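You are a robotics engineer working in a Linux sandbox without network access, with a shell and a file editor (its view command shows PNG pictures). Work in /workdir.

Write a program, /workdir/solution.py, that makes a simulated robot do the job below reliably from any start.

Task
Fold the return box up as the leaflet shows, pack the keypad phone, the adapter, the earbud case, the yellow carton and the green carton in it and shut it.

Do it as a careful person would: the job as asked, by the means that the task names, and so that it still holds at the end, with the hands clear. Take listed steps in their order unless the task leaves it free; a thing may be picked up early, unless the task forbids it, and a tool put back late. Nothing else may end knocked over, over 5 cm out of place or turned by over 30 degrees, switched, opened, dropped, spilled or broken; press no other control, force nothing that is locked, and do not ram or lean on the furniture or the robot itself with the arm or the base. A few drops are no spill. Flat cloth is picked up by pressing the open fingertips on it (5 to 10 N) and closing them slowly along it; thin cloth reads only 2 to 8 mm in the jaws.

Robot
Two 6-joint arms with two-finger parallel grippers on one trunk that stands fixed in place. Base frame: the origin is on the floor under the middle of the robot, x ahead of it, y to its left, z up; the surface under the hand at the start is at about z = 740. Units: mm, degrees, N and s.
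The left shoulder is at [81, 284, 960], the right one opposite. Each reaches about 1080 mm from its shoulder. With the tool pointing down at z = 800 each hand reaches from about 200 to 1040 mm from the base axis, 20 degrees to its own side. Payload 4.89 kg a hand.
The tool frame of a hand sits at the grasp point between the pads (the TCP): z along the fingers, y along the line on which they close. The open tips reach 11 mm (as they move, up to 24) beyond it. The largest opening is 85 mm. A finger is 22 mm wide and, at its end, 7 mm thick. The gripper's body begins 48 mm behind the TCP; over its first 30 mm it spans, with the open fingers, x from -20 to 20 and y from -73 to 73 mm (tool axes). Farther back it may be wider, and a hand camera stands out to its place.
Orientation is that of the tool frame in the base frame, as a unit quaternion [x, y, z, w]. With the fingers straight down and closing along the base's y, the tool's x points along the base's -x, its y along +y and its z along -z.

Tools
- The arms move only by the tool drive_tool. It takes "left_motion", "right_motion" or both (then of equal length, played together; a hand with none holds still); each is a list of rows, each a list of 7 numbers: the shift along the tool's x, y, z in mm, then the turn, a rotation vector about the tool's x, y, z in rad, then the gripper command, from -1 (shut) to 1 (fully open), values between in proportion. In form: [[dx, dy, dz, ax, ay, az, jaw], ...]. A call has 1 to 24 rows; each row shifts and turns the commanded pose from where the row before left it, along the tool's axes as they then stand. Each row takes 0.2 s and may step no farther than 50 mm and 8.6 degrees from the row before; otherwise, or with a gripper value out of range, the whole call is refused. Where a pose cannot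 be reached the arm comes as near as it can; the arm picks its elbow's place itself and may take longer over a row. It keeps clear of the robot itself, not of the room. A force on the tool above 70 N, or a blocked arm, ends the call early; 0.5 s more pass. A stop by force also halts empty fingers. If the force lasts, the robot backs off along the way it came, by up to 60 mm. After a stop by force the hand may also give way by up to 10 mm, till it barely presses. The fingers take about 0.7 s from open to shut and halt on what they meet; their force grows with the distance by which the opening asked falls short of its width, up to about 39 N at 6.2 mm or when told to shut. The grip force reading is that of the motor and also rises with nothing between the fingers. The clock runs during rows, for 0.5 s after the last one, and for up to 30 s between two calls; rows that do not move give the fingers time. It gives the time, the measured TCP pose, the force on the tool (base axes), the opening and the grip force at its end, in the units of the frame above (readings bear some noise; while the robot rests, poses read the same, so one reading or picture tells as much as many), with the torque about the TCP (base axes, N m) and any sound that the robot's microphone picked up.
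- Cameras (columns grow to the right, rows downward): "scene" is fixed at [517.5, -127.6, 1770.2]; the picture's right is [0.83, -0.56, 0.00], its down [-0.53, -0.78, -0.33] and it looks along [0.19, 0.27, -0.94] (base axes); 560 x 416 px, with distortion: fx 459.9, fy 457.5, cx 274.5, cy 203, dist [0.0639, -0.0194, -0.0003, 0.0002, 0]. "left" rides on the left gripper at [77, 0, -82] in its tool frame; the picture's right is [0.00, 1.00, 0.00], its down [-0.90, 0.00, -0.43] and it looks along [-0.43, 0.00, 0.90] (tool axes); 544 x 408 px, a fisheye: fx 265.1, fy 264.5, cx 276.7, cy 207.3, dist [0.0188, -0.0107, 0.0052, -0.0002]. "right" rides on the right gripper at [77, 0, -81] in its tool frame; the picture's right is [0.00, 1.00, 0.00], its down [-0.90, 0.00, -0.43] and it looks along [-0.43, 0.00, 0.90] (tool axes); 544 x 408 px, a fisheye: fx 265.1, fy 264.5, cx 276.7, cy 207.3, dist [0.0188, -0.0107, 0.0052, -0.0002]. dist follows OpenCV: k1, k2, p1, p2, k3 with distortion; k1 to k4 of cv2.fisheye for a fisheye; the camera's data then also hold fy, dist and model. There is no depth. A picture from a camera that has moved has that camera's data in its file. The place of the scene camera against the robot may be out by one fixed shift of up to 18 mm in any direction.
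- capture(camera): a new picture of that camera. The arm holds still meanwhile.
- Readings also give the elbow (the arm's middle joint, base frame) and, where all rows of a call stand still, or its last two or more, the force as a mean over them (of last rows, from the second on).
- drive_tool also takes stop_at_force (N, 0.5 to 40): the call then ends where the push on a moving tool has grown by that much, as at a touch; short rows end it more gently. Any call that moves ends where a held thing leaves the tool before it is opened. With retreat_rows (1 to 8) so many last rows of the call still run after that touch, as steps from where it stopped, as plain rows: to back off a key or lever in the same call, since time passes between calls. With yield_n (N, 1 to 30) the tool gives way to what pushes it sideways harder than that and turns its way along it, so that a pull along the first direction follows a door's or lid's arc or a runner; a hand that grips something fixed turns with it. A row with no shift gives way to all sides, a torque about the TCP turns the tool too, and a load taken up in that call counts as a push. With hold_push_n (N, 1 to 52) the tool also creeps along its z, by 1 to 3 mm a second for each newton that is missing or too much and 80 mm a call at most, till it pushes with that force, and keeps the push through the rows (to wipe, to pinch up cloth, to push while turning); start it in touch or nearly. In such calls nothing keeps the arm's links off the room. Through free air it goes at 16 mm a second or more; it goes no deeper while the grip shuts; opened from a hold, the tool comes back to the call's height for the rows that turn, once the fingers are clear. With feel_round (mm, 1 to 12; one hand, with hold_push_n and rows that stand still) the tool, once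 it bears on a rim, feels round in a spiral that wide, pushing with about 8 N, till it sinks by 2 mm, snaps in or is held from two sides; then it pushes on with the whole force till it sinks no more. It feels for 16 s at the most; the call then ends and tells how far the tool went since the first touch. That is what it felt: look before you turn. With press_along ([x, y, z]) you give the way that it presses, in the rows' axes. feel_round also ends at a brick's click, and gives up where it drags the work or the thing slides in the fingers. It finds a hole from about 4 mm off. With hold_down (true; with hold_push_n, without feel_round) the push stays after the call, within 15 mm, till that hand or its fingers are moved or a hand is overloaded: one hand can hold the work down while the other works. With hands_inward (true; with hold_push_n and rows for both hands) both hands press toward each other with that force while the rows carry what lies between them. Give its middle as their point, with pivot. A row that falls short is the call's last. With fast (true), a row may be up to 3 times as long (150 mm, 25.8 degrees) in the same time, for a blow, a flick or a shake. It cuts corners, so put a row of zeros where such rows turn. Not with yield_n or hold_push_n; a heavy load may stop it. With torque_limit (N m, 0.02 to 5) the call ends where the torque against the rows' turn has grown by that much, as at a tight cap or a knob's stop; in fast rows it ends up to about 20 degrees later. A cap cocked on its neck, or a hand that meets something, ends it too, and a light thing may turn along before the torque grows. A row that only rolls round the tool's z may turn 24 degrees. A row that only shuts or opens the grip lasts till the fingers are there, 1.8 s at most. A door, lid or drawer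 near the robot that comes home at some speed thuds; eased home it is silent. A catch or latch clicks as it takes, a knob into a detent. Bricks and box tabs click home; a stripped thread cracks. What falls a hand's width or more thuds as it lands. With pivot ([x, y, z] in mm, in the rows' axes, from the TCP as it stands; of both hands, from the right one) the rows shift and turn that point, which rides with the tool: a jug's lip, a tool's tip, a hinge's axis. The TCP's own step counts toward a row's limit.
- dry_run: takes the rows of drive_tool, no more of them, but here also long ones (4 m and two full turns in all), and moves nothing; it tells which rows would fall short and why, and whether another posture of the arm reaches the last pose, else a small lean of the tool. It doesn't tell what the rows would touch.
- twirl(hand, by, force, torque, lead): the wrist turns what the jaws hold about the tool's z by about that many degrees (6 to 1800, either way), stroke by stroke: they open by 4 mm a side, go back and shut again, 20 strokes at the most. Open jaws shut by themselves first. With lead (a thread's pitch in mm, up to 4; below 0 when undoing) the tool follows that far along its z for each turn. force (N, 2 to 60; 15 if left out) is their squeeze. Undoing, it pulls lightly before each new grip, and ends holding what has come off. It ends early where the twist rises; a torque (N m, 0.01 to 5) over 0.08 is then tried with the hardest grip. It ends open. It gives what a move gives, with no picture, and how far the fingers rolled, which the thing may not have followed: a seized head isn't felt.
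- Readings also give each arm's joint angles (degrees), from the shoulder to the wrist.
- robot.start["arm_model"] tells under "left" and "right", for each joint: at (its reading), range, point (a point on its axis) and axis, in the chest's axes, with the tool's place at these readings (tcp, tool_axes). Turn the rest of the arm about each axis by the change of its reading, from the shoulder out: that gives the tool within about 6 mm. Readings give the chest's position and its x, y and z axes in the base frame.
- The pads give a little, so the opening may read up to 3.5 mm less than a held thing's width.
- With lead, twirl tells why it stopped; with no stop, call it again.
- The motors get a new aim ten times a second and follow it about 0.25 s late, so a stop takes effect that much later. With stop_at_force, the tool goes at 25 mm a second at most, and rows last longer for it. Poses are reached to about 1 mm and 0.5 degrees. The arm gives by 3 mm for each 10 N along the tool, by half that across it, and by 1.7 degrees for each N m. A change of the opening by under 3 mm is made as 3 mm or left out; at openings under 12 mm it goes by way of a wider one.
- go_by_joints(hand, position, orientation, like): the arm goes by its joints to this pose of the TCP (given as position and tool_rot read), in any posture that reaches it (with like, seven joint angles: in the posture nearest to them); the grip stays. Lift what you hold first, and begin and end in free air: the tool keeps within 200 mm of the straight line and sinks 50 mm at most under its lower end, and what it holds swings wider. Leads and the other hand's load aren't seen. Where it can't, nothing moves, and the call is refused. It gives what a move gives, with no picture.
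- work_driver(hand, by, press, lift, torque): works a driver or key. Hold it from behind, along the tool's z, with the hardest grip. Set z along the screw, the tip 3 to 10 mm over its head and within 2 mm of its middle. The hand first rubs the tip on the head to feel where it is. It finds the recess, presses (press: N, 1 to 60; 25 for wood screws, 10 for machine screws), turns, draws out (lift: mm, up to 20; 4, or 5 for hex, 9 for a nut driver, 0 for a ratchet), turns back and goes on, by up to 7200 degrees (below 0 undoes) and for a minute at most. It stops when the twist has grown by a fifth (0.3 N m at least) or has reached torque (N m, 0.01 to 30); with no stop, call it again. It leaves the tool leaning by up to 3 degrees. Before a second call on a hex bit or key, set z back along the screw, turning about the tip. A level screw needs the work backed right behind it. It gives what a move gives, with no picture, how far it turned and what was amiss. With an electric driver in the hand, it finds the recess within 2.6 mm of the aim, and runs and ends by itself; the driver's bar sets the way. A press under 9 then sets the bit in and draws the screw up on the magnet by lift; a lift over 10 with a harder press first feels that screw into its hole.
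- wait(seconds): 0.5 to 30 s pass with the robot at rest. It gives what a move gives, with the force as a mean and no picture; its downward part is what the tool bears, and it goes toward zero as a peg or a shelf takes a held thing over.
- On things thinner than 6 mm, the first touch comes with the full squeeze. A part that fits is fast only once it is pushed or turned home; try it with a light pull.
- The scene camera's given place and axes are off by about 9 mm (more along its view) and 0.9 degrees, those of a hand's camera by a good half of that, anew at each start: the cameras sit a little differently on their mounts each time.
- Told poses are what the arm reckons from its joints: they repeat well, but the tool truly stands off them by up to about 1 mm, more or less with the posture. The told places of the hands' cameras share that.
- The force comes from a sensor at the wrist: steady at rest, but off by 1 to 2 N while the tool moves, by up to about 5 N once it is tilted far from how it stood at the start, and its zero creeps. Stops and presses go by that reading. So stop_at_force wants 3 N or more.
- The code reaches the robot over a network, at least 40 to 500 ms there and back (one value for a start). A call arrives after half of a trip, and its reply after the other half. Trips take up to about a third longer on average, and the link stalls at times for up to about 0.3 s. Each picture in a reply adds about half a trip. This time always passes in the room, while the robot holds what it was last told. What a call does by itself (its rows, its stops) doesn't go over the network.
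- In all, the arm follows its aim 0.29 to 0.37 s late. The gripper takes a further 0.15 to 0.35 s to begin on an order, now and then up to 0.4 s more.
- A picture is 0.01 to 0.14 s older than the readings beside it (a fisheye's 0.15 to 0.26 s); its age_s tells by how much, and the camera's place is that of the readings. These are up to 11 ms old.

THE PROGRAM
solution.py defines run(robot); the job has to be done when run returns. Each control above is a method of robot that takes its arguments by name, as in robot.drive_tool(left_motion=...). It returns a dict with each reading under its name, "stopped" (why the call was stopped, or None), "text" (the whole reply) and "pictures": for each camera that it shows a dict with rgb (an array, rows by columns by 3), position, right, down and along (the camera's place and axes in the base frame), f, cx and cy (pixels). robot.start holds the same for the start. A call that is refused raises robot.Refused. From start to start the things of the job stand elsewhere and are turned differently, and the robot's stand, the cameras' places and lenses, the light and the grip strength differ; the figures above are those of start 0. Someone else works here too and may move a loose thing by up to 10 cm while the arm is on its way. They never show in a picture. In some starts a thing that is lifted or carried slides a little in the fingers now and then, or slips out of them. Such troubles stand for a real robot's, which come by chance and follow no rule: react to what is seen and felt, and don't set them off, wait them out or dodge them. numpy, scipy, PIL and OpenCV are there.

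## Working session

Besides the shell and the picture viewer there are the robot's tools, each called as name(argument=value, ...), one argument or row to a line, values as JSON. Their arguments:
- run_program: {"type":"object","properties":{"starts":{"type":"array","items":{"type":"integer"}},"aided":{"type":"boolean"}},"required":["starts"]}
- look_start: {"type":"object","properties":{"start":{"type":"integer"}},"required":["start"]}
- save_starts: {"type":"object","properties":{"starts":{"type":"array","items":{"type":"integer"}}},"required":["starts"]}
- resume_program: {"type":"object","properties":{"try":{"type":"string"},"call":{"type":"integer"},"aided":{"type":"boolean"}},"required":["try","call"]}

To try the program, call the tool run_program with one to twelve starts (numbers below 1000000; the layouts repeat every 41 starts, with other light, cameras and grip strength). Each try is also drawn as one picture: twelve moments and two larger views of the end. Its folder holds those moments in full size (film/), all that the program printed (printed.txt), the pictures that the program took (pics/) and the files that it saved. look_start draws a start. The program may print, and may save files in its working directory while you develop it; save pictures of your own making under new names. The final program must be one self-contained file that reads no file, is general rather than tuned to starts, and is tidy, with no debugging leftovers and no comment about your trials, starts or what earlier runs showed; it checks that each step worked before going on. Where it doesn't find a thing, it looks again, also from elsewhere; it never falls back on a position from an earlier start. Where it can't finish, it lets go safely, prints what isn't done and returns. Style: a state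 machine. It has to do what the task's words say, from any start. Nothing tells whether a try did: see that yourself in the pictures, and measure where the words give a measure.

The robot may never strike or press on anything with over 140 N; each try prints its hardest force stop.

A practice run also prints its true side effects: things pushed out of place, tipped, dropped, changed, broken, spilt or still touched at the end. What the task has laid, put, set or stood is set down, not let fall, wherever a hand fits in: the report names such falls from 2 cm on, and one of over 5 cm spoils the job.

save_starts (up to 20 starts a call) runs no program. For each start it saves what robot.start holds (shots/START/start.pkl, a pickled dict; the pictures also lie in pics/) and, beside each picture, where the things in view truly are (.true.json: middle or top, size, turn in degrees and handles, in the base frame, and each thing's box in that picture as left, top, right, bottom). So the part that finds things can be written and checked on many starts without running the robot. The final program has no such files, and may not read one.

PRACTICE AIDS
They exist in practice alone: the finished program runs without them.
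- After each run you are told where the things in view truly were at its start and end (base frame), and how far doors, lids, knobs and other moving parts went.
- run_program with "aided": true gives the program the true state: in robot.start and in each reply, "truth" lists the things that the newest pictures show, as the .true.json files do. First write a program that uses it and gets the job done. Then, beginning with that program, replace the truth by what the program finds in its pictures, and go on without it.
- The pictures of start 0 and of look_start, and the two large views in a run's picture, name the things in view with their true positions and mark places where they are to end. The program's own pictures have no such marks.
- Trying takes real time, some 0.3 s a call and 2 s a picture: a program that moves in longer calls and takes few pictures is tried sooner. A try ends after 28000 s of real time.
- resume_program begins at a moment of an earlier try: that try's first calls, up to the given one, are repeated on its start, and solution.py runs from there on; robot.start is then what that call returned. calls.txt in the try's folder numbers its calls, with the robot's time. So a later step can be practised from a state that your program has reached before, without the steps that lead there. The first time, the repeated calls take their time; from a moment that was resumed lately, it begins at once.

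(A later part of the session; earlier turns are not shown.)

run_program(
  starts=[2,5,13,19,23,30,32,44],
  aided=true,
)

```text
start 2: the program ran to its end; ended at 693 s after 371 calls; force stops 1, the hardest at 70 N; side effects: none; picture: runs/049_start2/film.png
truly, at the start (base frame, mm): return box middle [736.0, -80.0, 741.0], turned -20.0 degrees; keypad phone middle [739.0, -345.0, 748.0], turned 64.0 degrees; return box inside top [736.0, -78.0, 743.0], turned -20.0 degrees; adapter middle [868.0, 232.0, 749.0], turned -111.0 degrees; earbud case middle [793.0, 313.0, 749.0], turned -61.0 degrees; yellow carton middle [628.0, -329.0, 749.0], turned 40.0 degrees; green carton middle [598.0, 134.0, 748.0], turned 171.0 degrees; return box left lid wing middle [666.0, 115.0, 741.0], turned to 0.0 degrees (shut 90.0, open 0.0); return box inner wall middle [692.0, -201.0, 741.0], turned to -0.0 degrees (shut 90.0, open 0.0); return box wall top middle [700.0, -179.0, 741.0], turned to -0.0 degrees (shut 90.0, open 0.0); return box left front ear middle [574.0, -110.0, 741.0], turned to 0.0 degrees (shut 90.0, open 0.0); return box front wall middle [708.0, -156.0, 741.0], turned to -0.0 degrees (shut 90.0, open 0.0); return box left back ear middle [630.0, 44.0, 741.0], turned to 0.0 degrees (shut 90.0, open 0.0); return box left side middle [602.0, -32.0, 741.0], turned to 0.0 degrees (shut 90.0, open 0.0); return box lid flap middle [813.0, 136.0, 741.0], turned to 0.0 degrees (shut 90.0, open 0.0); return box right front ear middle [841.0, -206.0, 741.0], turned to 0.0 degrees (shut 90.0, open 0.0)
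truly, at the end (base frame, mm): return box middle [726.0, 0.0, 742.0], turned -90.0 degrees; keypad phone middle [739.0, -345.0, 748.0], turned 64.0 degrees; return box inside top [727.0, 0.0, 743.0], turned -90.0 degrees; adapter middle [903.0, 258.0, 749.0], turned -113.0 degrees; earbud case middle [793.0, 313.0, 749.0], turned -61.0 degrees; yellow carton middle [628.0, -329.0, 749.0], turned 40.0 degrees; green carton middle [606.0, 240.0, 748.0], turned 171.0 degrees; return box right front ear middle [668.0, -95.0, 762.0], turned to 89.5 degrees (shut 90.0, open 0.0); return box left front ear middle [669.0, 96.0, 762.0], turned to 89.5 degrees (shut 90.0, open 0.0); return box right side middle [725.0, -121.0, 762.0], turned to 90.5 degrees (shut 90.0, open 0.0); return box left side middle [727.0, 121.0, 762.0], turned to 90.5 degrees (shut 90.0, open 0.0); return box right back ear middle [784.0, -98.0, 762.0], turned to 86.4 degrees (shut 90.0, open 0.0); return box left back ear middle [785.0, 98.0, 762.0], turned to 87.2 degrees (shut 90.0, open 0.0); return box wall top middle [668.0, 0.0, 783.0], turned to 82.6 degrees (shut 90.0, open 0.0); return box front wall middle [665.0, 0.0, 762.0], turned to 89.3 degrees (shut 90.0, open 0.0)
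truly, parts that move: return box left lid wing turns from 90 (shut) to 0 (open) degrees: 0 at the start, 0 to 0.4 on the way, 0.4 at the end; return box inner wall turns from 90 (shut) to 0 (open) degrees: -0 at the start, -0 to 98.7 on the way, 96.3 at the end; return box wall top turns from 90 (shut) to 0 (open) degrees: -0 at the start, -0 to 98.5 on the way, 82.6 at the end; return box left front ear turns from 90 (shut) to 0 (open) degrees: 0 at the start, -77.8 to 158 on the way, 89.5 at the end; return box front wall turns from 90 (shut) to 0 (open) degrees: -0 at the start, -0 to 93.6 on the way, 89.3 at the end; return box left back ear turns from 90 (shut) to 0 (open) degrees: 0 at the start, -77.7 to 157.9 on the way, 87.2 at the end; return box left side turns from 90 (shut) to 0 (open) degrees: 0 at the start, 0 to 160.5 on the way, 90.5 at the end; return box lid flap turns from 90 (shut) to 0 (open) degrees: 0 at the start, 0 to 0.4 on the way, 0.3 at the end
Trouble in sliding the blank in front of the robot: the arm was stopped: stopped in row 9 (left hand): the force on the tool passed its limit at 70 N (the readings are from after the stop); the commanded pose is now the measured one
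Trouble in rolling the front wall in: something slipped out of the fingers
Trouble in creasing the lid's flap: something lies beside the blank's edge
Trouble in creasing the lid's flap: something lies beside the blank's edge
Trouble in creasing the lid's flap: something lies beside the blank's edge
Trouble in creasing the lid's flap: something lies beside the blank's edge
Trouble in creasing the lid's flap: something lies beside the blank's edge
Not done: creasing the lid's flap; creasing the lid's wings; raising the back wall; packing the things; shutting the lid
Not in the box: keypad phone, yellow carton, green carton, adapter, earbud case

start 5: the program ran to its end; ended at 753 s after 415 calls; force stops 0; side effects: none; picture: runs/049_start5/film.png
truly, at the start (base frame, mm): return box middle [723.0, -88.0, 741.0], turned 73.0 degrees; keypad phone middle [717.0, -400.0, 748.0], turned 104.0 degrees; return box inside top [722.0, -88.0, 743.0], turned 73.0 degrees; adapter middle [849.0, 154.0, 749.0], turned -2.0 degrees; earbud case middle [697.0, 159.0, 749.0], turned -93.0 degrees; yellow carton middle [919.0, -292.0, 749.0], turned 19.0 degrees; green carton middle [721.0, 300.0, 748.0], turned -57.0 degrees; return box left back ear middle [605.0, -200.0, 741.0], turned to 0.0 degrees (shut 90.0, open 0.0); return box left lid wing middle [532.0, -168.0, 741.0], turned to 0.0 degrees (shut 90.0, open 0.0); return box left side middle [681.0, -224.0, 741.0], turned to 0.0 degrees (shut 90.0, open 0.0); return box left front ear middle [761.0, -248.0, 741.0], turned to 0.0 degrees (shut 90.0, open 0.0); return box back wall middle [645.0, -64.0, 741.0], turned to -0.0 degrees (shut 90.0, open 0.0); return box lid middle [573.0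, -42.0, 741.0], turned to -0.0 degrees (shut 90.0, open 0.0); return box lid flap middle [504.0, -21.0, 741.0], turned to -0.0 degrees (shut 90.0, open 0.0); return box right lid wing middle [609.0, 85.0, 741.0], turned to 0.0 degrees (shut 90.0, open 0.0); return box front wall middle [801.0, -112.0, 741.0], turned to -0.0 degrees (shut 90.0, open 0.0)
truly, at the end (base frame, mm): return box middle [726.0, 1.0, 741.0], turned -90.0 degrees; keypad phone middle [753.0, -48.0, 751.0], turned -179.0 degrees; return box inside top [728.0, 1.0, 743.0], turned -90.0 degrees; adapter middle [706.0, 5.0, 752.0], turned 0.0 degrees; earbud case middle [706.0, 74.0, 752.0], turned -90.0 degrees; yellow carton middle [756.0, 58.0, 752.0], turned 1.0 degrees; green carton middle [706.0, -67.0, 751.0], turned 0.0 degrees; return box left side middle [726.0, 123.0, 762.0], turned to 89.9 degrees (shut 90.0, open 0.0); return box right side middle [727.0, -120.0, 762.0], turned to 89.9 degrees (shut 90.0, open 0.0); return box left lid wing middle [731.0, 116.0, 764.0], turned to 97.9 degrees (shut 90.0, open 0.0); return box right lid wing middle [732.0, -116.0, 764.0], turned to 89.9 degrees (shut 90.0, open 0.0); return box left back ear middle [783.0, 100.0, 762.0], turned to 89.3 degrees (shut 90.0, open 0.0); return box right back ear middle [784.0, -97.0, 762.0], turned to 89.3 degrees (shut 90.0, open 0.0); return box wall top middle [669.0, 1.0, 783.0], turned to 81.9 degrees (shut 90.0, open 0.0); return box front wall middle [665.0, 1.0, 762.0], turned to 89.3 degrees (shut 90.0, open 0.0)
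truly, parts that move: return box left back ear turns from 90 (shut) to 0 (open) degrees: 0 at the start, -77.4 to 156.3 on the way, 89.3 at the end; return box left lid wing turns from 90 (shut) to 0 (open) degrees: 0 at the start, 0 to 172 on the way, 97.9 at the end; return box left side turns from 90 (shut) to 0 (open) degrees: 0 at the start, -0.1 to 160.4 on the way, 89.9 at the end; return box left front ear turns from 90 (shut) to 0 (open) degrees: 0 at the start, -77.5 to 157.4 on the way, 89.5 at the end; return box back wall turns from 90 (shut) to 0 (open) degrees: -0 at the start, -0.2 to 90.6 on the way, 87.2 at the end; return box lid turns from 90 (shut) to 0 (open) degrees: -0 at the start, -6.3 to 96.2 on the way, 96.2 at the end; return box lid flap turns from 90 (shut) to 0 (open) degrees: -0 at the start, -0 to 106.9 on the way, 83.2 at the end; return box right lid wing turns from 90 (shut) to 0 (open) degrees: 0 at the start, 0 to 172 on the way, 89.9 at the end
The box is folded, packed and shut.

start 13: the program ran to its end; ended at 1046 s after 545 calls; force stops 5, the hardest at 70 N; side effects: none; picture: runs/049_start13/film.png
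truly, at the start (base frame, mm): return box middle [639.0, -25.0, 741.0], turned 120.0 degrees; keypad phone middle [560.0, -276.0, 748.0], turned -67.0 degrees; return box inside top [637.0, -26.0, 743.0], turned 120.0 degrees; adapter middle [798.0, 176.0, 749.0], turned -131.0 degrees; earbud case middle [716.0, 250.0, 749.0], turned 1.0 degrees; yellow carton middle [726.0, -275.0, 749.0], turned -172.0 degrees; green carton middle [549.0, 192.0, 748.0], turned 76.0 degrees; return box left back ear middle [638.0, -188.0, 741.0], turned to 0.0 degrees (shut 90.0, open 0.0); return box left lid wing middle [565.0, -219.0, 741.0], turned to 0.0 degrees (shut 90.0, open 0.0); return box left side middle [709.0, -149.0, 741.0], turned to 0.0 degrees (shut 90.0, open 0.0); return box left front ear middle [781.0, -108.0, 741.0], turned to -0.0 degrees (shut 90.0, open 0.0); return box right front ear middle [641.0, 139.0, 741.0], turned to 0.0 degrees (shut 90.0, open 0.0); return box right side middle [568.0, 99.0, 741.0], turned to 0.0 degrees (shut 90.0, open 0.0); return box back wall middle [568.0, -65.0, 741.0], turned to -0.0 degrees (shut 90.0, open 0.0); return box lid middle [502.0, -102.0, 741.0], turned to -0.0 degrees (shut 90.0, open 0.0); return box right back ear middle [499.0, 59.0, 741.0], turned to 0.0 degrees (shut 90.0, open 0.0)
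truly, at the end (base frame, mm): return box middle [630.0, 0.0, 741.0], turned -91.0 degrees; keypad phone middle [560.0, -356.0, 748.0], turned -67.0 degrees; return box inside top [632.0, 0.0, 743.0], turned -91.0 degrees; adapter middle [821.0, 257.0, 749.0], turned -133.0 degrees; earbud case middle [736.0, 284.0, 749.0], turned 1.0 degrees; yellow carton middle [736.0, -307.0, 749.0], turned -173.0 degrees; green carton middle [632.0, 297.0, 748.0], turned 73.0 degrees; return box right side middle [629.0, -122.0, 762.0], turned to 89.9 degrees (shut 90.0, open 0.0); return box left side middle [632.0, 121.0, 762.0], turned to 89.9 degrees (shut 90.0, open 0.0); return box right front ear middle [571.0, -96.0, 762.0], turned to 86.9 degrees (shut 90.0, open 0.0); return box left front ear middle [573.0, 96.0, 762.0], turned to 87.0 degrees (shut 90.0, open 0.0); return box right back ear middle [687.0, -99.0, 762.0], turned to 87.6 degrees (shut 90.0, open 0.0); return box left back ear middle [690.0, 97.0, 762.0], turned to 87.2 degrees (shut 90.0, open 0.0); return box right lid wing middle [789.0, -134.0, 742.0], turned to 0.0 degrees (shut 90.0, open 0.0); return box left lid wing middle [791.0, 130.0, 742.0], turned to 0.0 degrees (shut 90.0, open 0.0); return box inner wall middle [563.0, 0.0, 791.0], turned to 38.8 degrees (shut 90.0, open 0.0)
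truly, parts that move: return box left back ear turns from 90 (shut) to 0 (open) degrees: 0 at the start, -78.2 to 157.6 on the way, 87.2 at the end; return box left lid wing turns from 90 (shut) to 0 (open) degrees: 0 at the start, 0 to 0.1 on the way, 0 at the end; return box left side turns from 90 (shut) to 0 (open) degrees: 0 at the start, 0 to 160.6 on the way, 89.9 at the end; return box left front ear turns from 90 (shut) to 0 (open) degrees: -0 at the start, -78.2 to 156.6 on the way, 87 at the end; return box right front ear turns from 90 (shut) to 0 (open) degrees: 0 at the start, -77.7 to 157.3 on the way, 86.9 at the end; return box right side turns from 90 (shut) to 0 (open) degrees: 0 at the start, -0.1 to 160.4 on the way, 89.9 at the end; return box back wall turns from 90 (shut) to 0 (open) degrees: -0 at the start, -0.1 to 0.3 on the way, 0.2 at the end; return box lid turns from 90 (shut) to 0 (open) degrees: -0 at the start, -0.2 to 0.2 on the way, -0.2 at the end
Trouble in clearing room for the blank: the green carton isn't squarely in the fingers
Trouble in clearing room for the blank: the green carton isn't where it was
Trouble in sliding the blank in front of the robot: the arm was stopped: stopped in row 5 (right hand): the force on the tool passed its limit at 70 N (the readings are from after the stop); the commanded pose is now the measured one
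Trouble in sliding the blank in front of the robot: the arm was stopped: stopped in row 7 (right hand): the force on the tool passed its limit at 70 N (the readings are from after the stop); the commanded pose is now the measured one
Trouble in sliding the blank in front of the robot: the arm was stopped: stopped in row 8 (right hand): the force on the tool passed its limit at 70 N (the readings are from after the stop); the commanded pose is now the measured one
Trouble in sliding the blank in front of the robot: the arm was stopped: stopped in row 8 (right hand): the force on the tool passed its limit at 70 N (the readings are from after the stop); the commanded pose is now the measured one
Trouble in sliding the blank in front of the robot: the arm was stopped: stopped in row 7 (right hand): the force on the tool passed its limit at 70 N (the readings are from after the stop); the commanded pose is now the measured one
Trouble in rolling the front wall in: something slipped out of the fingers
Trouble in letting go: something slipped out of the fingers
Trouble in rolling the front wall in: the inner wall doesn't go down
Trouble in letting go: something slipped out of the fingers
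Trouble in rolling the front wall in: the inner wall doesn't go down
Trouble in letting go: something slipped out of the fingers
Trouble in rolling the front wall in: something slipped out of the fingers
Trouble in rolling the front wall in: something slipped out of the fingers
Not done: rolling the front wall in; creasing the lid's flap; creasing the lid's wings; raising the back wall; packing the things; shutting the lid
Not in the box: keypad phone, yellow carton, green carton, adapter, earbud case

start 19: the program ran to its end; ended at 550 s after 302 calls; force stops 0; side effects: none; picture: runs/049_start19/film.png
truly, at the start (base frame, mm): return box middle [783.0, -90.0, 741.0], turned -88.0 degrees; keypad phone middle [716.0, -331.0, 748.0], turned -85.0 degrees; return box inside top [784.0, -90.0, 743.0], turned -88.0 degrees; adapter middle [1046.0, 118.0, 749.0], turned -92.0 degrees; earbud case middle [854.0, 160.0, 749.0], turned -159.0 degrees; yellow carton middle [843.0, -455.0, 749.0], turned -117.0 degrees; green carton middle [683.0, 147.0, 748.0], turned -122.0 degrees; return box left front ear middle [694.0, 49.0, 741.0], turned to 0.0 degrees (shut 90.0, open 0.0); return box right front ear middle [705.0, -235.0, 741.0], turned to 0.0 degrees (shut 90.0, open 0.0); return box left side middle [777.0, 52.0, 741.0], turned to 0.0 degrees (shut 90.0, open 0.0); return box right side middle [788.0, -232.0, 741.0], turned to 0.0 degrees (shut 90.0, open 0.0); return box left back ear middle [858.0, 55.0, 741.0], turned to 0.0 degrees (shut 90.0, open 0.0); return box inner wall middle [654.0, -95.0, 741.0], turned to -0.0 degrees (shut 90.0, open 0.0); return box wall top middle [678.0, -94.0, 741.0], turned to -0.0 degrees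 (shut 90.0, open 0.0); return box right back ear middle [869.0, -229.0, 741.0], turned to 0.0 degrees (shut 90.0, open 0.0); return box front wall middle [701.0, -93.0, 741.0], turned to -0.0 degrees (shut 90.0, open 0.0)
truly, at the end (base frame, mm): return box middle [736.0, -1.0, 741.0], turned -91.0 degrees; keypad phone middle [716.0, -331.0, 748.0], turned -85.0 degrees; return box inside top [738.0, -1.0, 743.0], turned -91.0 degrees; adapter middle [1046.0, 118.0, 749.0], turned -92.0 degrees; earbud case middle [856.0, 241.0, 749.0], turned -159.0 degrees; yellow carton middle [843.0, -455.0, 749.0], turned -117.0 degrees; green carton middle [684.0, 239.0, 748.0], turned -123.0 degrees; return box right front ear middle [677.0, -96.0, 762.0], turned to 89.5 degrees (shut 90.0, open 0.0); return box right side middle [734.0, -123.0, 762.0], turned to 89.8 degrees (shut 90.0, open 0.0); return box left front ear middle [680.0, 95.0, 762.0], turned to 89.5 degrees (shut 90.0, open 0.0); return box left side middle [738.0, 120.0, 762.0], turned to 89.8 degrees (shut 90.0, open 0.0); return box right back ear middle [793.0, -101.0, 762.0], turned to 87.0 degrees (shut 90.0, open 0.0); return box left back ear middle [796.0, 96.0, 762.0], turned to 87.6 degrees (shut 90.0, open 0.0); return box wall top middle [679.0, 0.0, 783.0], turned to 81.7 degrees (shut 90.0, open 0.0)
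truly, parts that move: return box left front ear turns from 90 (shut) to 0 (open) degrees: 0 at the start, -77.7 to 158.2 on the way, 89.5 at the end; return box right front ear turns from 90 (shut) to 0 (open) degrees: 0 at the start, -77.7 to 156.9 on the way, 89.5 at the end; return box left side turns from 90 (shut) to 0 (open) degrees: 0 at the start, 0 to 160.4 on the way, 89.8 at the end; return box right side turns from 90 (shut) to 0 (open) degrees: 0 at the start, 0 to 160.5 on the way, 89.8 at the end; return box left back ear turns from 90 (shut) to 0 (open) degrees: 0 at the start, -77.6 to 157.9 on the way, 87.6 at the end; return box inner wall turns from 90 (shut) to 0 (open) degrees: -0 at the start, -0 to 100.7 on the way, 97.2 at the end; return box wall top turns from 90 (shut) to 0 (open) degrees: -0 at the start, -0 to 96.9 on the way, 81.7 at the end; return box right back ear turns from 90 (shut) to 0 (open) degrees: 0 at the start, -77.7 to 158 on the way, 87 at the end
Trouble in rolling the front wall in: something slipped out of the fingers
Trouble in rolling the front wall in: the front wall isn't on the fingers
Trouble in rolling the front wall in: the front wall isn't on the fingers
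Trouble in rolling the front wall in: the front wall isn't on the fingers
Trouble in rolling the front wall in: the front wall isn't on the fingers
Not done: rolling the front wall in; creasing the lid's flap; creasing the lid's wings; raising the back wall; packing the things; shutting the lid
Not in the box: keypad phone, yellow carton, green carton, adapter, earbud case

start 23: the program ran to its end; ended at 249 s after 92 calls; force stops 0; side effects: none; picture: runs/049_start23/film.png
truly, at the start (base frame, mm): return box middle [821.0, 37.0, 741.0], turned 106.0 degrees; keypad phone middle [808.0, -225.0, 748.0], turned -76.0 degrees; return box inside top [820.0, 36.0, 743.0], turned 106.0 degrees; adapter middle [930.0, 263.0, 749.0], turned 68.0 degrees; earbud case middle [899.0, 343.0, 749.0], turned 87.0 degrees; yellow carton middle [1048.0, -183.0, 749.0], turned 115.0 degrees; green carton middle [764.0, 257.0, 748.0], turned 155.0 degrees; return box lid flap middle [602.0, -27.0, 741.0], turned to 0.0 degrees (shut 90.0, open 0.0); return box left lid wing middle [705.0, -135.0, 741.0], turned to 0.0 degrees (shut 90.0, open 0.0); return box lid middle [670.0, -7.0, 741.0], turned to 0.0 degrees (shut 90.0, open 0.0); return box left back ear middle [784.0, -122.0, 741.0], turned to 0.0 degrees (shut 90.0, open 0.0); return box back wall middle [743.0, 14.0, 741.0], turned to -0.0 degrees (shut 90.0, open 0.0); return box right side middle [782.0, 173.0, 741.0], turned to 0.0 degrees (shut 90.0, open 0.0); return box right lid wing middle [631.0, 119.0, 741.0], turned to 0.0 degrees (shut 90.0, open 0.0); return box right back ear middle [704.0, 150.0, 741.0], turned to 0.0 degrees (shut 90.0, open 0.0); return box right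 front ear middle [861.0, 196.0, 741.0], turned to 0.0 degrees (shut 90.0, open 0.0)
truly, at the end (base frame, mm): return box middle [821.0, 37.0, 741.0], turned 106.0 degrees; keypad phone middle [736.0, -292.0, 748.0], turned -76.0 degrees; return box inside top [820.0, 36.0, 743.0], turned 106.0 degrees; adapter middle [930.0, 263.0, 749.0], turned 68.0 degrees; earbud case middle [899.0, 343.0, 749.0], turned 87.0 degrees; yellow carton middle [1048.0, -183.0, 749.0], turned 115.0 degrees; green carton middle [762.0, 281.0, 748.0], turned 155.0 degrees; return box right lid wing middle [631.0, 119.0, 741.0], turned to 0.0 degrees (shut 90.0, open 0.0); return box right back ear middle [704.0, 150.0, 741.0], turned to 0.0 degrees (shut 90.0, open 0.0); return box left lid wing middle [705.0, -135.0, 741.0], turned to 0.0 degrees (shut 90.0, open 0.0); return box right side middle [782.0, 173.0, 741.0], turned to 0.0 degrees (shut 90.0, open 0.0); return box left back ear middle [784.0, -122.0, 741.0], turned to 0.0 degrees (shut 90.0, open 0.0); return box right front ear middle [861.0, 196.0, 741.0], turned to 0.0 degrees (shut 90.0, open 0.0); return box lid flap middle [602.0, -27.0, 741.0], turned to 0.0 degrees (shut 90.0, open 0.0)
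truly, parts that move: return box lid flap turns from 90 (shut) to 0 (open) degrees: 0 at the start, 0 to 0 on the way, 0 at the end; return box left lid wing turns from 90 (shut) to 0 (open) degrees: 0 at the start, 0 to 0 on the way, 0 at the end; return box lid turns from 90 (shut) to 0 (open) degrees: 0 at the start, 0 to 0 on the way, 0 at the end; return box left back ear turns from 90 (shut) to 0 (open) degrees: 0 at the start, 0 to 0 on the way, 0 at the end; return box back wall turns from 90 (shut) to 0 (open) degrees: -0 at the start, -0 to -0 on the way, -0 at the end; return box right side turns from 90 (shut) to 0 (open) degrees: 0 at the start, 0 to 0 on the way, 0 at the end; return box right lid wing turns from 90 (shut) to 0 (open) degrees: 0 at the start, 0 to 0 on the way, 0 at the end; return box right back ear turns from 90 (shut) to 0 (open) degrees: 0 at the start, 0 to 0 on the way, 0 at the end
Trouble in clearing room for the blank: a finger met something on its way down to the keypad phone
Trouble in sliding the blank in front of the robot: a pose is out of reach
Trouble in sliding the blank in front of the robot: a pose is out of reach
Trouble in sliding the blank in front of the robot: a pose is out of reach
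Trouble in sliding the blank in front of the robot: a pose is out of reach
Trouble in sliding the blank in front of the robot: a pose is out of reach
Trouble in sliding the blank in front of the robot: a pose is out of reach
Trouble in sliding the blank in front of the robot: a pose is out of reach
Trouble in sliding the blank in front of the robot: a pose is out of reach
Trouble in sliding the blank in front of the robot: a pose is out of reach
Trouble in sliding the blank in front of the robot: a pose is out of reach
Trouble in sliding the blank in front of the robot: a pose is out of reach
Trouble in sliding the blank in front of the robot: a pose is out of reach
Trouble in sliding the blank in front of the robot: a pose is out of reach
Not done: sliding the blank in front of the robot; folding up the sides; folding in the ears; rolling the front wall in; creasing the lid's flap; creasing the lid's wings; raising the back wall; packing the things; shutting the lid
Not in the box: keypad phone, yellow carton, green carton, adapter, earbud case

start 30: the program ran to its end; ended at 445 s after 231 calls; force stops 2, the hardest at 70 N; side effects: none; picture: runs/049_start30/film.png
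truly, at the start (base frame, mm): return box middle [620.0, -64.0, 741.0], turned -104.0 degrees; keypad phone middle [695.0, -329.0, 748.0], turned -70.0 degrees; return box inside top [621.0, -65.0, 743.0], turned -104.0 degrees; adapter middle [687.0, 151.0, 749.0], turned -57.0 degrees; earbud case middle [677.0, 225.0, 749.0], turned -26.0 degrees; yellow carton middle [631.0, -439.0, 749.0], turned 86.0 degrees; green carton middle [799.0, 112.0, 748.0], turned -153.0 degrees; return box left side middle [653.0, 74.0, 741.0], turned to 0.0 degrees (shut 90.0, open 0.0); return box left front ear middle [572.0, 93.0, 741.0], turned to 0.0 degrees (shut 90.0, open 0.0); return box left back ear middle [731.0, 55.0, 741.0], turned to 0.0 degrees (shut 90.0, open 0.0); return box right side middle [586.0, -203.0, 741.0], turned to 0.0 degrees (shut 90.0, open 0.0); return box left lid wing middle [806.0, 26.0, 741.0], turned to 0.0 degrees (shut 90.0, open 0.0); return box right front ear middle [506.0, -183.0, 741.0], turned to 0.0 degrees (shut 90.0, open 0.0); return box right back ear middle [665.0, -221.0, 741.0], turned to 0.0 degrees (shut 90.0, open 0.0); return box front wall middle [541.0, -45.0, 741.0], turned to -0.0 degrees (shut 90.0, open 0.0); return box wall top middle [517.0, -40.0, 741.0], turned to -0.0 degrees (shut 90.0, open 0.0)
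truly, at the end (base frame, mm): return box middle [619.0, 0.0, 741.0], turned -90.0 degrees; keypad phone middle [730.0, -361.0, 748.0], turned -70.0 degrees; return box inside top [621.0, 0.0, 743.0], turned -90.0 degrees; adapter middle [760.0, 235.0, 749.0], turned -57.0 degrees; earbud case middle [671.0, 239.0, 749.0], turned -26.0 degrees; yellow carton middle [631.0, -439.0, 749.0], turned 86.0 degrees; green carton middle [872.0, 208.0, 748.0], turned -153.0 degrees; return box right front ear middle [535.0, -140.0, 748.0], turned to 0.1 degrees (shut 90.0, open 0.0); return box right side middle [618.0, -141.0, 748.0], turned to 19.1 degrees (shut 90.0, open 0.0); return box left front ear middle [537.0, 143.0, 742.0], turned to 0.0 degrees (shut 90.0, open 0.0); return box left side middle [620.0, 143.0, 742.0], turned to 0.2 degrees (shut 90.0, open 0.0); return box right back ear middle [699.0, -141.0, 748.0], turned to 0.1 degrees (shut 90.0, open 0.0); return box left back ear middle [701.0, 142.0, 742.0], turned to 0.2 degrees (shut 90.0, open 0.0); return box right lid wing middle [778.0, -133.0, 742.0], turned to 0.1 degrees (shut 90.0, open 0.0); return box left lid wing middle [780.0, 131.0, 742.0], turned to 0.2 degrees (shut 90.0, open 0.0); return box front wall middle [538.0, 1.0, 742.0], turned to 0.0 degrees (shut 90.0, open 0.0)
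truly, parts that move: return box left side turns from 90 (shut) to 0 (open) degrees: 0 at the start, 0 to 0.2 on the way, 0.2 at the end; return box left front ear turns from 90 (shut) to 0 (open) degrees: 0 at the start, -0.2 to 0 on the way, 0 at the end; return box left back ear turns from 90 (shut) to 0 (open) degrees: 0 at the start, 0 to 0.2 on the way, 0.2 at the end; return box right side turns from 90 (shut) to 0 (open) degrees: 0 at the start, 0 to 38.6 on the way, 19.1 at the end; return box left lid wing turns from 90 (shut) to 0 (open) degrees: 0 at the start, 0 to 0.2 on the way, 0.2 at the end; return box right front ear turns from 90 (shut) to 0 (open) degrees: 0 at the start, 0 to 0.1 on the way, 0.1 at the end; return box right back ear turns from 90 (shut) to 0 (open) degrees: 0 at the start, 0 to 0.1 on the way, 0.1 at the end; return box front wall turns from 90 (shut) to 0 (open) degrees: -0 at the start, -0.2 to -0 on the way, 0 at the end
Trouble in sliding the blank in front of the robot: the arm was stopped: stopped in row 10 (right hand): the force on the tool passed its limit at 70 N (the readings are from after the stop); the commanded pose is now the measured one
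Trouble in folding up the sides: something slipped out of the fingers
Trouble in folding up the sides: something slipped out of the fingers
Trouble in folding up the sides: something slipped out of the fingers
Trouble in folding up the sides: something slipped out of the fingers
Trouble in folding up the sides: something slipped out of the fingers
Not done: folding up the sides; folding in the ears; rolling the front wall in; creasing the lid's flap; creasing the lid's wings; raising the back wall; packing the things; shutting the lid
Not in the box: keypad phone, yellow carton, green carton, adapter, earbud case

start 32: the program ran to its end; ended at 579 s after 335 calls; force stops 0; side effects: none; picture: runs/049_start32/film.png
truly, at the start (base frame, mm): return box middle [775.0, -87.0, 741.0], turned -87.0 degrees; keypad phone middle [681.0, -302.0, 748.0], turned 166.0 degrees; return box inside top [777.0, -87.0, 743.0], turned -87.0 degrees; adapter middle [834.0, 284.0, 749.0], turned 14.0 degrees; earbud case middle [773.0, 188.0, 749.0], turned -149.0 degrees; yellow carton middle [988.0, -294.0, 749.0], turned 43.0 degrees; green carton middle [999.0, 141.0, 748.0], turned 115.0 degrees; return box right front ear middle [701.0, -234.0, 741.0], turned to 0.0 degrees (shut 90.0, open 0.0); return box left front ear middle [685.0, 50.0, 741.0], turned to 0.0 degrees (shut 90.0, open 0.0); return box right side middle [784.0, -229.0, 741.0], turned to 0.0 degrees (shut 90.0, open 0.0); return box inner wall middle [647.0, -95.0, 741.0], turned to -0.0 degrees (shut 90.0, open 0.0); return box wall top middle [671.0, -93.0, 741.0], turned to -0.0 degrees (shut 90.0, open 0.0); return box front wall middle [694.0, -92.0, 741.0], turned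 to -0.0 degrees (shut 90.0, open 0.0); return box left side middle [767.0, 55.0, 741.0], turned to 0.0 degrees (shut 90.0, open 0.0); return box right back ear middle [864.0, -224.0, 741.0], turned to 0.0 degrees (shut 90.0, open 0.0); return box left back ear middle [848.0, 59.0, 741.0], turned to 0.0 degrees (shut 90.0, open 0.0)
truly, at the end (base frame, mm): return box middle [734.0, 0.0, 742.0], turned -91.0 degrees; keypad phone middle [680.0, -352.0, 748.0], turned 166.0 degrees; return box inside top [736.0, 0.0, 743.0], turned -91.0 degrees; adapter middle [834.0, 284.0, 749.0], turned 14.0 degrees; earbud case middle [764.0, 239.0, 749.0], turned -148.0 degrees; yellow carton middle [912.0, -327.0, 749.0], turned 42.0 degrees; green carton middle [913.0, 303.0, 748.0], turned 115.0 degrees; return box left front ear middle [678.0, 97.0, 762.0], turned to 89.5 degrees (shut 90.0, open 0.0); return box right front ear middle [675.0, -95.0, 762.0], turned to 89.5 degrees (shut 90.0, open 0.0); return box right side middle [732.0, -121.0, 762.0], turned to 89.9 degrees (shut 90.0, open 0.0); return box left side middle [736.0, 122.0, 762.0], turned to 89.9 degrees (shut 90.0, open 0.0); return box right back ear middle [791.0, -99.0, 762.0], turned to 86.4 degrees (shut 90.0, open 0.0); return box left back ear middle [794.0, 97.0, 762.0], turned to 87.0 degrees (shut 90.0, open 0.0); return box wall top middle [676.0, 1.0, 783.0], turned to 81.4 degrees (shut 90.0, open 0.0)
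truly, parts that move: return box right front ear turns from 90 (shut) to 0 (open) degrees: 0 at the start, -77.8 to 156.5 on the way, 89.5 at the end; return box left front ear turns from 90 (shut) to 0 (open) degrees: 0 at the start, -76.7 to 158.6 on the way, 89.5 at the end; return box right side turns from 90 (shut) to 0 (open) degrees: 0 at the start, 0 to 160.5 on the way, 89.9 at the end; return box inner wall turns from 90 (shut) to 0 (open) degrees: -0 at the start, -0 to 102.9 on the way, 97.5 at the end; return box wall top turns from 90 (shut) to 0 (open) degrees: -0 at the start, -0 to 97.7 on the way, 81.4 at the end; return box front wall turns from 90 (shut) to 0 (open) degrees: -0 at the start, -0 to 93.5 on the way, 89.3 at the end; return box left side turns from 90 (shut) to 0 (open) degrees: 0 at the start, 0 to 160.2 on the way, 89.9 at the end; return box right back ear turns from 90 (shut) to 0 (open) degrees: 0 at the start, -77.8 to 156.4 on the way, 86.4 at the end
Trouble in rolling the front wall in: the inner wall doesn't go down
Trouble in creasing the lid's flap: a pose is out of reach
Trouble in creasing the lid's flap: a pose is out of reach
Trouble in creasing the lid's flap: a pose is out of reach
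Trouble in creasing the lid's flap: a pose is out of reach
Trouble in creasing the lid's flap: a pose is out of reach
Not done: creasing the lid's flap; creasing the lid's wings; raising the back wall; packing the things; shutting the lid
Not in the box: keypad phone, yellow carton, green carton, adapter, earbud case

start 44: the program ran to its end; ended at 719 s after 400 calls; force stops 0; side effects: none; picture: runs/049_start44/film.png
truly, at the start (base frame, mm): return box middle [774.0, -126.0, 741.0], turned -104.0 degrees; keypad phone middle [771.0, -413.0, 748.0], turned -79.0 degrees; return box inside top [776.0, -126.0, 743.0], turned -104.0 degrees; adapter middle [882.0, 188.0, 749.0], turned -85.0 degrees; earbud case middle [889.0, 78.0, 749.0], turned -6.0 degrees; yellow carton middle [830.0, -327.0, 749.0], turned 122.0 degrees; green carton middle [675.0, 118.0, 748.0], turned 93.0 degrees; return box right front ear middle [660.0, -244.0, 741.0], turned to 0.0 degrees (shut 90.0, open 0.0); return box right side middle [740.0, -264.0, 741.0], turned to 0.0 degrees (shut 90.0, open 0.0); return box wall top middle [672.0, -100.0, 741.0], turned to -0.0 degrees (shut 90.0, open 0.0); return box inner wall middle [650.0, -95.0, 741.0], turned to -0.0 degrees (shut 90.0, open 0.0); return box front wall middle [695.0, -106.0, 741.0], turned to -0.0 degrees (shut 90.0, open 0.0); return box right back ear middle [819.0, -283.0, 741.0], turned to 0.0 degrees (shut 90.0, open 0.0); return box left front ear middle [728.0, 32.0, 741.0], turned to 0.0 degrees (shut 90.0, open 0.0); return box back wall middle [853.0, -145.0, 741.0], turned to -0.0 degrees (shut 90.0, open 0.0); return box right lid wing middle [898.0, -292.0, 741.0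], turned to 0.0 degrees (shut 90.0, open 0.0)
truly, at the end (base frame, mm): return box middle [737.0, -1.0, 741.0], turned -92.0 degrees; keypad phone middle [771.0, -413.0, 748.0], turned -79.0 degrees; return box inside top [738.0, -1.0, 743.0], turned -92.0 degrees; adapter middle [879.0, 236.0, 749.0], turned -85.0 degrees; earbud case middle [796.0, 241.0, 749.0], turned -7.0 degrees; yellow carton middle [887.0, -412.0, 749.0], turned 122.0 degrees; green carton middle [676.0, 240.0, 748.0], turned 93.0 degrees; return box right front ear middle [674.0, -95.0, 762.0], turned to 86.1 degrees (shut 90.0, open 0.0); return box left front ear middle [682.0, 98.0, 762.0], turned to 86.1 degrees (shut 90.0, open 0.0); return box right side middle [732.0, -123.0, 762.0], turned to 88.9 degrees (shut 90.0, open 0.0); return box left side middle [742.0, 121.0, 762.0], turned to 88.9 degrees (shut 90.0, open 0.0); return box right back ear middle [791.0, -102.0, 762.0], turned to 86.7 degrees (shut 90.0, open 0.0); return box left back ear middle [799.0, 95.0, 762.0], turned to 86.4 degrees (shut 90.0, open 0.0); return box wall top middle [652.0, 3.0, 777.0], turned to 57.0 degrees (shut 90.0, open 0.0); return box inner wall middle [671.0, 2.0, 788.0], turned to 47.8 degrees (shut 90.0, open 0.0)
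truly, parts that move: return box right front ear turns from 90 (shut) to 0 (open) degrees: 0 at the start, -77.7 to 155.2 on the way, 86.1 at the end; return box right side turns from 90 (shut) to 0 (open) degrees: 0 at the start, 0 to 160.5 on the way, 88.9 at the end; return box wall top turns from 90 (shut) to 0 (open) degrees: -0 at the start, -0 to 98.4 on the way, 57 at the end; return box inner wall turns from 90 (shut) to 0 (open) degrees: -0 at the start, -0 to 87.7 on the way, 47.8 at the end; return box front wall turns from 90 (shut) to 0 (open) degrees: -0 at the start, -0 to 93.8 on the way, 51.2 at the end; return box right back ear turns from 90 (shut) to 0 (open) degrees: 0 at the start, -77.7 to 157.1 on the way, 86.7 at the end; return box left front ear turns from 90 (shut) to 0 (open) degrees: 0 at the start, -78 to 155.8 on the way, 86.1 at the end; return box back wall turns from 90 (shut) to 0 (open) degrees: -0 at the start, -0 to 0.3 on the way, 0.2 at the end
Trouble in rolling the front wall in: the tabs didn't click home
Trouble in rolling the front wall in: something slipped out of the fingers
Trouble in rolling the front wall in: something slipped out of the fingers
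Trouble in rolling the front wall in: something slipped out of the fingers
Trouble in rolling the front wall in: something slipped out of the fingers
Not done: rolling the front wall in; creasing the lid's flap; creasing the lid's wings; raising the back wall; packing the things; shutting the lid
Not in the box: keypad phone, yellow carton, green carton, adapter, earbud case
```

```bash
cd /workdir; for s in 2 13 30; do echo "--- $s"; grep -E "slide_blank|=== steer|!!!" runs/049_start$s/log.txt | sed 's/slide_blank//; s/: the force on the tool passed.*//' | cut -c1-175 | head -24; done
```

```text
--- 2
=== steer after call 40 [62] box [736.2 -80.0 740.0 -19.9]
46 [73]   l[6.3 262.1 56.7] F[0.1 0.0 -0.2] w0 r[6.1 -163.0 55.8] F[-0.1 0.7 0.1] w0  
47 [75]   l[6.7 262.5 25.6] F[0.4 -0.1 0.0] w0 stopped in row 
48 [78]   r[5.8 -162.9 25.5] F[0.2 0.9 0.5] w0 stopped in row 
49 [80]   l[6.3 252.3 25.6] F[-0.3 2.6 0.0] w0 r[5.3 -152.2 25.4] F[-0.3 -1.9 0.2] w0  
50 [82]   l[47.7 285.6 25.7] F[0.6 1.2 -0.3] w0 r[-34.3 -110.6 26.0] F[0.6 -1.0 -0.5] w0 stops so far: 1, the hardest at 70 N | stopped in row 9 (left hand)
!!! the arm was stopped: stopped in row 9 (left hand)
=== steer after call 56 [92] box [735.1 -80.4 740.0 -19.8]
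=== steer after call 71 [116] box [740.5 -40.2 740.0 -31.0]
77 [128]   l[5.5 263.5 53.5] F[-0.3 -0.1 0.2] w0 r[5.9 -162.6 56.0] F[0.1 0.3 0.2] w0 stops so far: 1, the hardest at 70 N 
78 [130]   l[5.6 262.2 25.5] F[-0.1 0.2 1.2] w0 stops so far: 1, the hardest at 70 N | stopped in row 
79 [133]   r[5.8 -162.8 25.4] F[-0.1 0.3 1.2] w0 stops so far: 1, the hardest at 70 N | stopped in row 
80 [135]   l[5.5 251.6 25.8] F[-0.3 2.5 -0.3] w0 r[5.9 -152.7 25.5] F[0.0 -2.9 1.1] w0 stops so far: 1, the hardest at 70 N 
81 [137]   l[78.5 235.2 25.3] F[-0.7 2.0 0.0] w0 r[-65.4 -143.1 25.5] F[1.4 -3.0 2.5] w0 stops so far: 1, the hardest at 70 N  box[-16.6 2.5]-21.0
82 [139]   l[81.8 243.8 95.6] F[-0.2 -0.9 -0.5] w0 r[-69.3 -151.4 95.1] F[-0.1 0.1 -0.2] w0 stops so far: 1, the hardest at 70 N  box[-16.6 2.5]-21.0
=== steer after call 82 [139] box [727.2 -29.6 740.0 -52.0]
=== steer after call 100 [169] box [727.6 -28.6 740.0 -51.8]
106 [180]   l[-177.8 30.5 55.8] F[-0.3 0.4 1.0] w0 r[179.2 31.2 56.9] F[-0.6 0.2 0.3] w0 stops so far: 1, the hardest at 70 N 
107 [182]   l[-178.0 30.9 25.5] F[-0.2 -0.5 1.3] w0 stops so far: 1, the hardest at 70 N | stopped in row 
108 [185]   r[178.5 30.9 25.5] F[0.1 0.7 1.4] w0 stops so far: 1, the hardest at 70 N | stopped in row 
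109 [187]   l[-167.9 30.6 25.5] F[-4.0 -0.1 2.0] w0 r[168.2 30.5 25.6] F[2.5 0.9 0.0] w0 stops so far: 1, the hardest at 70 N 
110 [190]   l[-142.5 137.6 25.5] F[-3.6 0.4 1.6] w0 r[121.9 -70.2 25.5] F[2.0 -0.9 0.0] w0 stops so far: 1, the hardest at 70 N  box[-29.3 9.4]-38.1
111 [192]   l[-150.2 143.0 95.3] F[0.3 -0.4 0.1] w0 r[129.6 -75.7 95.4] F[-0.4 0.0 0.0] w0 stops so far: 1, the hardest at 70 N  box[-29.3 9.4]-38.1
=== steer after call 111 [192] box [717.0 0.0 740.0 -90.0]
--- 13
!!! the green carton isn't squarely in the fingers
!!! the green carton isn't where it was
=== steer after call 89 [147] box [638.9 -25.2 740.0 119.4]
95 [164]   l[178.6 19.7 85.9] F[-0.3 -0.9 0.2] w0 r[-177.0 18.9 85.3] F[0.4 -0.2 0.6] w0  
96 [165]   l[178.2 19.6 55.7] F[-1.0 -0.4 -0.7] w0 r[-177.5 18.3 54.8] F[0.7 -0.2 0.4] w0  
97 [168]   l[178.0 19.6 25.7] F[-1.2 -1.1 0.3] w0 stopped in row 
98 [170]   r[-177.6 19.3 25.9] F[0.6 -0.2 1.1] w0 stopped in row 
99 [172]   l[168.2 19.6 25.7] F[2.9 -1.2 0.1] w0 r[-167.3 18.6 25.6] F[-2.5 -0.1 0.1] w0  
100 [176]   l[174.5 1.3 25.5] F[2.9 -0.6 0.2] w0 r[-134.9 -128.3 26.5] F[-2.5 -1.4 0.1] w0   box[27.4 -81.8]22.6
101 [178]   l[182.6 4.7 95.8] F[-0.5 -0.4 -1.1] w0 r[-142.8 -131.7 95.1] F[1.0 -0.5 -0.4] w0   box[27.4 -81.8]22.6
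=== steer after call 101 [178] box [694.6 37.8 740.0 142.0]
=== steer after call 142 [250] box [693.3 39.2 740.0 142.3]
148 [264]   l[-6.1 -163.4 55.5] F[-0.8 0.2 1.0] w0 r[-6.3 263.5 55.9] F[-0.6 0.1 1.0] w0  
149 [267]   l[-5.9 -162.6 25.6] F[-1.5 -0.2 -0.6] w0 stopped in row 
150 [269]   r[-5.6 261.6 25.6] F[-0.3 0.4 1.4] w0 stopped in row 
151 [272]   l[-6.1 -152.6 26.2] F[-0.7 -2.9 -0.5] w0 r[-5.9 251.6 25.5] F[-0.3 4.6 4.0] w0  
152 [273]   l[16.6 -151.3 26.5] F[-0.1 -1.7 -0.2] w0 r[-29.0 250.8 26.0] F[-0.4 2.3 1.0] w0 stops so far: 1, the hardest at 70 N | stopped in row 5 (right hand)
!!! the arm was stopped: stopped in row 5 (right hand)
=== steer after call 158 [283] box [693.5 39.3 740.0 142.3]
162 [293]   l[-5.7 -162.7 55.4] F[-0.9 0.4 -0.6] w0 r[-5.8 261.7 56.9] F[-0.7 -0.1 0.7] w0 stops so far: 1, the hardest at 70 N 
163 [296]   l[-5.2 -162.3 25.6] F[-1.3 -0.2 0.2] w0 stops so far: 1, the hardest at 70 N | stopped in row 
164 [298]   r[-5.7 262.0 25.8] F[-0.7 0.2 1.0] w0 stops so far: 1, the hardest at 70 N | stopped in row 
165 [300]   l[-5.4 -152.2 25.8] F[-1.4 -3.7 1.7] w0 r[-5.9 251.9 25.7] F[-0.2 4.1 1.9] w0 stops so far: 1, the hardest at 70 N 
166 [302]   l[39.1 -149.8 28.9] F[-1.9 -1.1 1.6] w0 r[-50.4 244.6 27.8] F[-1.8 -0.9 3.5] w0 stops so far: 2, the hardest at 70 N | stopped in row 7 (right hand)
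--- 30
=== steer after call 75 [133] box [619.9 -63.6 740.0 -103.5]
81 [145]   l[-177.0 30.5 56.1] F[0.4 -0.5 0.2] w0 r[177.9 30.4 56.1] F[0.2 0.0 0.2] w0  
82 [148]   l[-177.8 30.4 25.9] F[-0.0 -0.3 1.0] w0 stopped in row 
83 [150]   r[178.0 30.5 26.5] F[0.3 0.2 -0.3] w2 stops so far: 1, the hardest at 70 N | stopped in row 1 (right hand)
84 [152]   l[-167.8 30.2 26.3] F[-2.7 -0.6 1.2] w0 r[167.5 30.8 25.9] F[4.0 1.1 1.3] w0 stops so far: 1, the hardest at 70 N 
85 [155]   l[-235.5 -13.8 26.6] F[-2.1 -0.9 0.1] w0 r[96.0 34.5 26.2] F[2.4 -0.2 -1.0] w0 stops so far: 2, the hardest at 70 N | stopped in row 10 (right hand)
!!! the arm was stopped: stopped in row 10 (right hand)
=== steer after call 91 [165] box [620.3 -63.4 740.0 -103.5]
95 [174]   l[-178.6 30.8 55.1] F[0.2 0.2 0.2] w0 r[178.7 30.8 56.2] F[0.5 -0.4 0.3] w0 stops so far: 2, the hardest at 70 N 
96 [176]   l[-178.0 31.3 26.0] F[0.4 0.0 0.5] w0 stops so far: 2, the hardest at 70 N | stopped in row 
97 [179]   r[178.7 30.4 26.1] F[0.4 -0.3 0.4] w0 stops so far: 2, the hardest at 70 N | stopped in row 
98 [181]   l[-167.4 31.0 26.0] F[-2.9 -0.2 0.3] w0 r[168.1 29.9 26.2] F[3.1 -0.1 -0.2] w0 stops so far: 2, the hardest at 70 N 
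99 [183]   l[-162.7 17.0 26.1] F[-1.9 0.3 -0.7] w0 r[171.7 45.9 26.2] F[2.4 -0.1 1.2] w0 stops so far: 2, the hardest at 70 N  box[6.9 -0.3]5.3
100 [186]   l[-172.5 15.2 96.3] F[0.4 -0.3 -0.1] w0 r[179.8 47.8 95.7] F[0.2 -0.1 -0.4] w0 stops so far: 2, the hardest at 70 N  box[6.9 -0.3]5.3
=== steer after call 100 [186] box [617.0 0.0 740.0 -90.0]
!!! something slipped out of the fingers
!!! something slipped out of the fingers
!!! something slipped out of the fingers
!!! something slipped out of the fingers
!!! something slipped out of the fingers
```

```bash
cd /workdir; f(){ sed 's/: the force on the tool passed.*//; s/stops so far: [0-9]*, the hardest at [0-9]* N//' | cut -c1-${1:-200}; }; declare -f f > f.sh; echo "--- 23"; awk '/=== clear/{c++} c>=1' runs/049_start23/log.txt | grep -v look | head -42 | f 260; echo "--- 30"; awk '/=== sides/{c++} c==1' runs/049_start30/log.txt | grep -v -E "look|withdraw" | f 260
```

```text
--- 23
=== clear after call 29 [50] box [822.0 36.3 740.0 106.2]
30 [56] pick  r[-245.7 65.7 110.4] F[-0.2 0.6 0.3] w58  
33 [59] pick  r[-246.8 85.9 51.9] F[-0.2 0.5 0.1] w58  
34 [61] pick  r[-246.8 85.6 35.8] F[-0.9 0.8 1.5] w58 stopped in row 
!!! a finger met something on its way down to the keypad phone
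35 [63] lift  r[-246.8 85.8 104.6] F[-1.0 -0.3 -0.9] w58  
36 [64] withdraw  r[-246.6 85.1 185.3] F[-0.7 0.4 -0.4] w58  
37 [67] withdraw  r[-326.9 366.5 240.4] F[-0.4 0.4 0.4] w0  
=== clear after call 37 [67] box [822.0 36.3 740.0 106.2]
38 [69] pick  r[-247.5 65.8 109.6] F[-0.7 0.2 -0.2] w59  
=== clear after call 39 [69] box [822.0 36.3 740.0 106.2]
41 [73] pick  r[-228.2 121.9 111.9] F[-0.6 -0.0 -0.1] w58  
44 [76] pick  r[-227.0 142.3 52.0] F[-0.4 0.2 -0.2] w59  
45 [78] pick  r[-227.2 141.5 26.4] F[-0.5 0.5 0.3] w58  
46 [81] grip  r[-227.1 141.6 26.5] F[-0.9 0.5 0.7] w44  
47 [83] carry  r[-227.2 141.5 57.1] F[-0.1 0.2 -1.1] w44  
48 [85] carry  r[-290.8 173.0 56.2] F[-0.5 0.6 -0.5] w44  
49 [88] carry  r[-291.2 173.2 26.6] F[-0.9 -0.4 0.4] w44 stopped in row 
50 [90] grip  r[-291.1 174.1 26.6] F[-0.6 0.3 0.2] w54  
51 [92] carry  r[-291.8 174.5 111.6] F[-0.4 0.5 -0.4] w54  
=== clear after call 51 [92] box [822.0 36.3 740.0 106.2]
52 [94] withdraw  r[-291.7 174.2 184.7] F[-0.2 0.3 -0.4] w54  
53 [96] withdraw  r[-327.9 367.8 239.3] F[-0.6 -0.5 -0.1] w0  
54 [98] pick  l[213.0 -21.7 109.0] F[0.7 0.2 0.0] w70  
57 [102] pick  l[227.0 -7.5 49.9] F[0.1 -0.1 0.3] w70  
58 [104] pick  l[227.3 -7.7 24.9] F[0.4 -0.4 0.0] w70  
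59 [106] grip  l[227.2 -7.6 25.0] F[0.9 -0.3 0.1] w56  
60 [107] carry  l[227.3 -7.2 54.3] F[0.5 -0.4 -0.6] w56  
61 [108] carry  l[250.9 -12.0 53.8] F[0.5 -0.2 -0.4] w56  
62 [111] carry  l[250.5 -11.8 24.9] F[-0.1 0.0 1.2] w56 stopped in row 
63 [112] grip  l[250.6 -11.7 24.8] F[0.0 -0.3 0.6] w67  
64 [114] carry  l[250.3 -12.3 109.6] F[0.0 -0.2 -0.1] w67  
=== clear after call 64 [114] box [822.0 36.3 740.0 106.2]
=== steer after call 64 [114] box [822.0 36.3 740.0 106.2]
65 [116] withdraw  l[250.5 -12.1 184.6] F[0.5 0.2 -0.7] w67  
66 [118] withdraw  l[401.9 157.1 239.5] F[0.3 -0.2 0.2] w0  
67 [123] watch_box  r[-19.5 58.3 223.4] F[-0.5 0.1 0.1] w0 right hand out of reach, approached as far as the arm can: row 20 (row 20: joint 6 at its end (1 is at the shoulder); short by 5.0 mm and 2.0 degrees) 
!!! a pose is out of reach
68 [128] withdraw  r[-325.8 369.2 238.7] F[-0.5 -0.4 -0.5] w0  
=== steer after call 68 [128] box [822.0 36.3 740.0 106.2]
69 [133] watch_box  r[-20.0 58.0 223.3] F[-0.9 -0.1 -0.3] w0 right hand out of reach, approached as far as the arm can: row 20 (row 20: joint 6 at its end (1 is at the shoulder); short by 5.0 mm and 2.0 degrees) 
!!! a pose is out of reach
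--- 30
=== sides after call 105 [192] box [616.8 1.4 740.0 -90.1]
107 [196] watch_box  r[79.9 10.2 204.3] F[0.4 -0.2 0.1] w0  
111 [203] hold_for  r[80.0 10.0 202.1] F[0.4 -0.8 -0.4] w0  
112 [206] bear_on  l[-53.4 9.7 115.2] F[0.4 0.5 -0.4] w0  
113 [207] bear_on  l[-53.5 10.8 49.7] F[0.9 0.6 -0.3] w0  
114 [209] bear_on  l[-53.5 10.8 26.9] F[1.1 1.0 0.7] w0  | stopped in row 
115 [212] hold_down  l[-53.6 10.8 25.7] F[-4.9 -9.7 38.6] w0  
116 [213] watch_box  r[80.4 9.1 204.6] F[0.4 0.0 -0.4] w0  
119 [218] catch_edge  r[179.4 -0.3 94.7] F[0.3 0.3 0.0] w0  
120 [220] catch_edge  r[180.2 -0.1 46.1] F[1.2 0.3 0.2] w0  
121 [222] catch_edge  r[179.5 0.6 24.4] F[0.2 -0.9 1.6] w0  | stopped in row 
122 [224] catch_edge  r[175.1 0.2 24.5] F[1.5 -1.8 3.2] w0  
123 [226] catch_edge  r[173.7 0.6 24.3] F[14.8 -1.5 4.1] w0  
124 [229] fold_over  r[170.5 0.6 40.5] F[15.7 0.5 1.4] w0  RS=23
125 [231] fold_over  r[178.7 0.4 35.5] F[-0.1 -0.3 0.0] w0  | stopped in row 5 (right hand): the held thing left the tool; the commanded pose is now the measured one RS=8
!!! something slipped out of the fingers
126 [232] lift  r[179.0 -0.1 104.7] F[0.8 0.1 -0.4] w0  
129 [238] lift  l[-52.5 10.9 87.2] F[0.4 0.3 -1.1] w0  
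```

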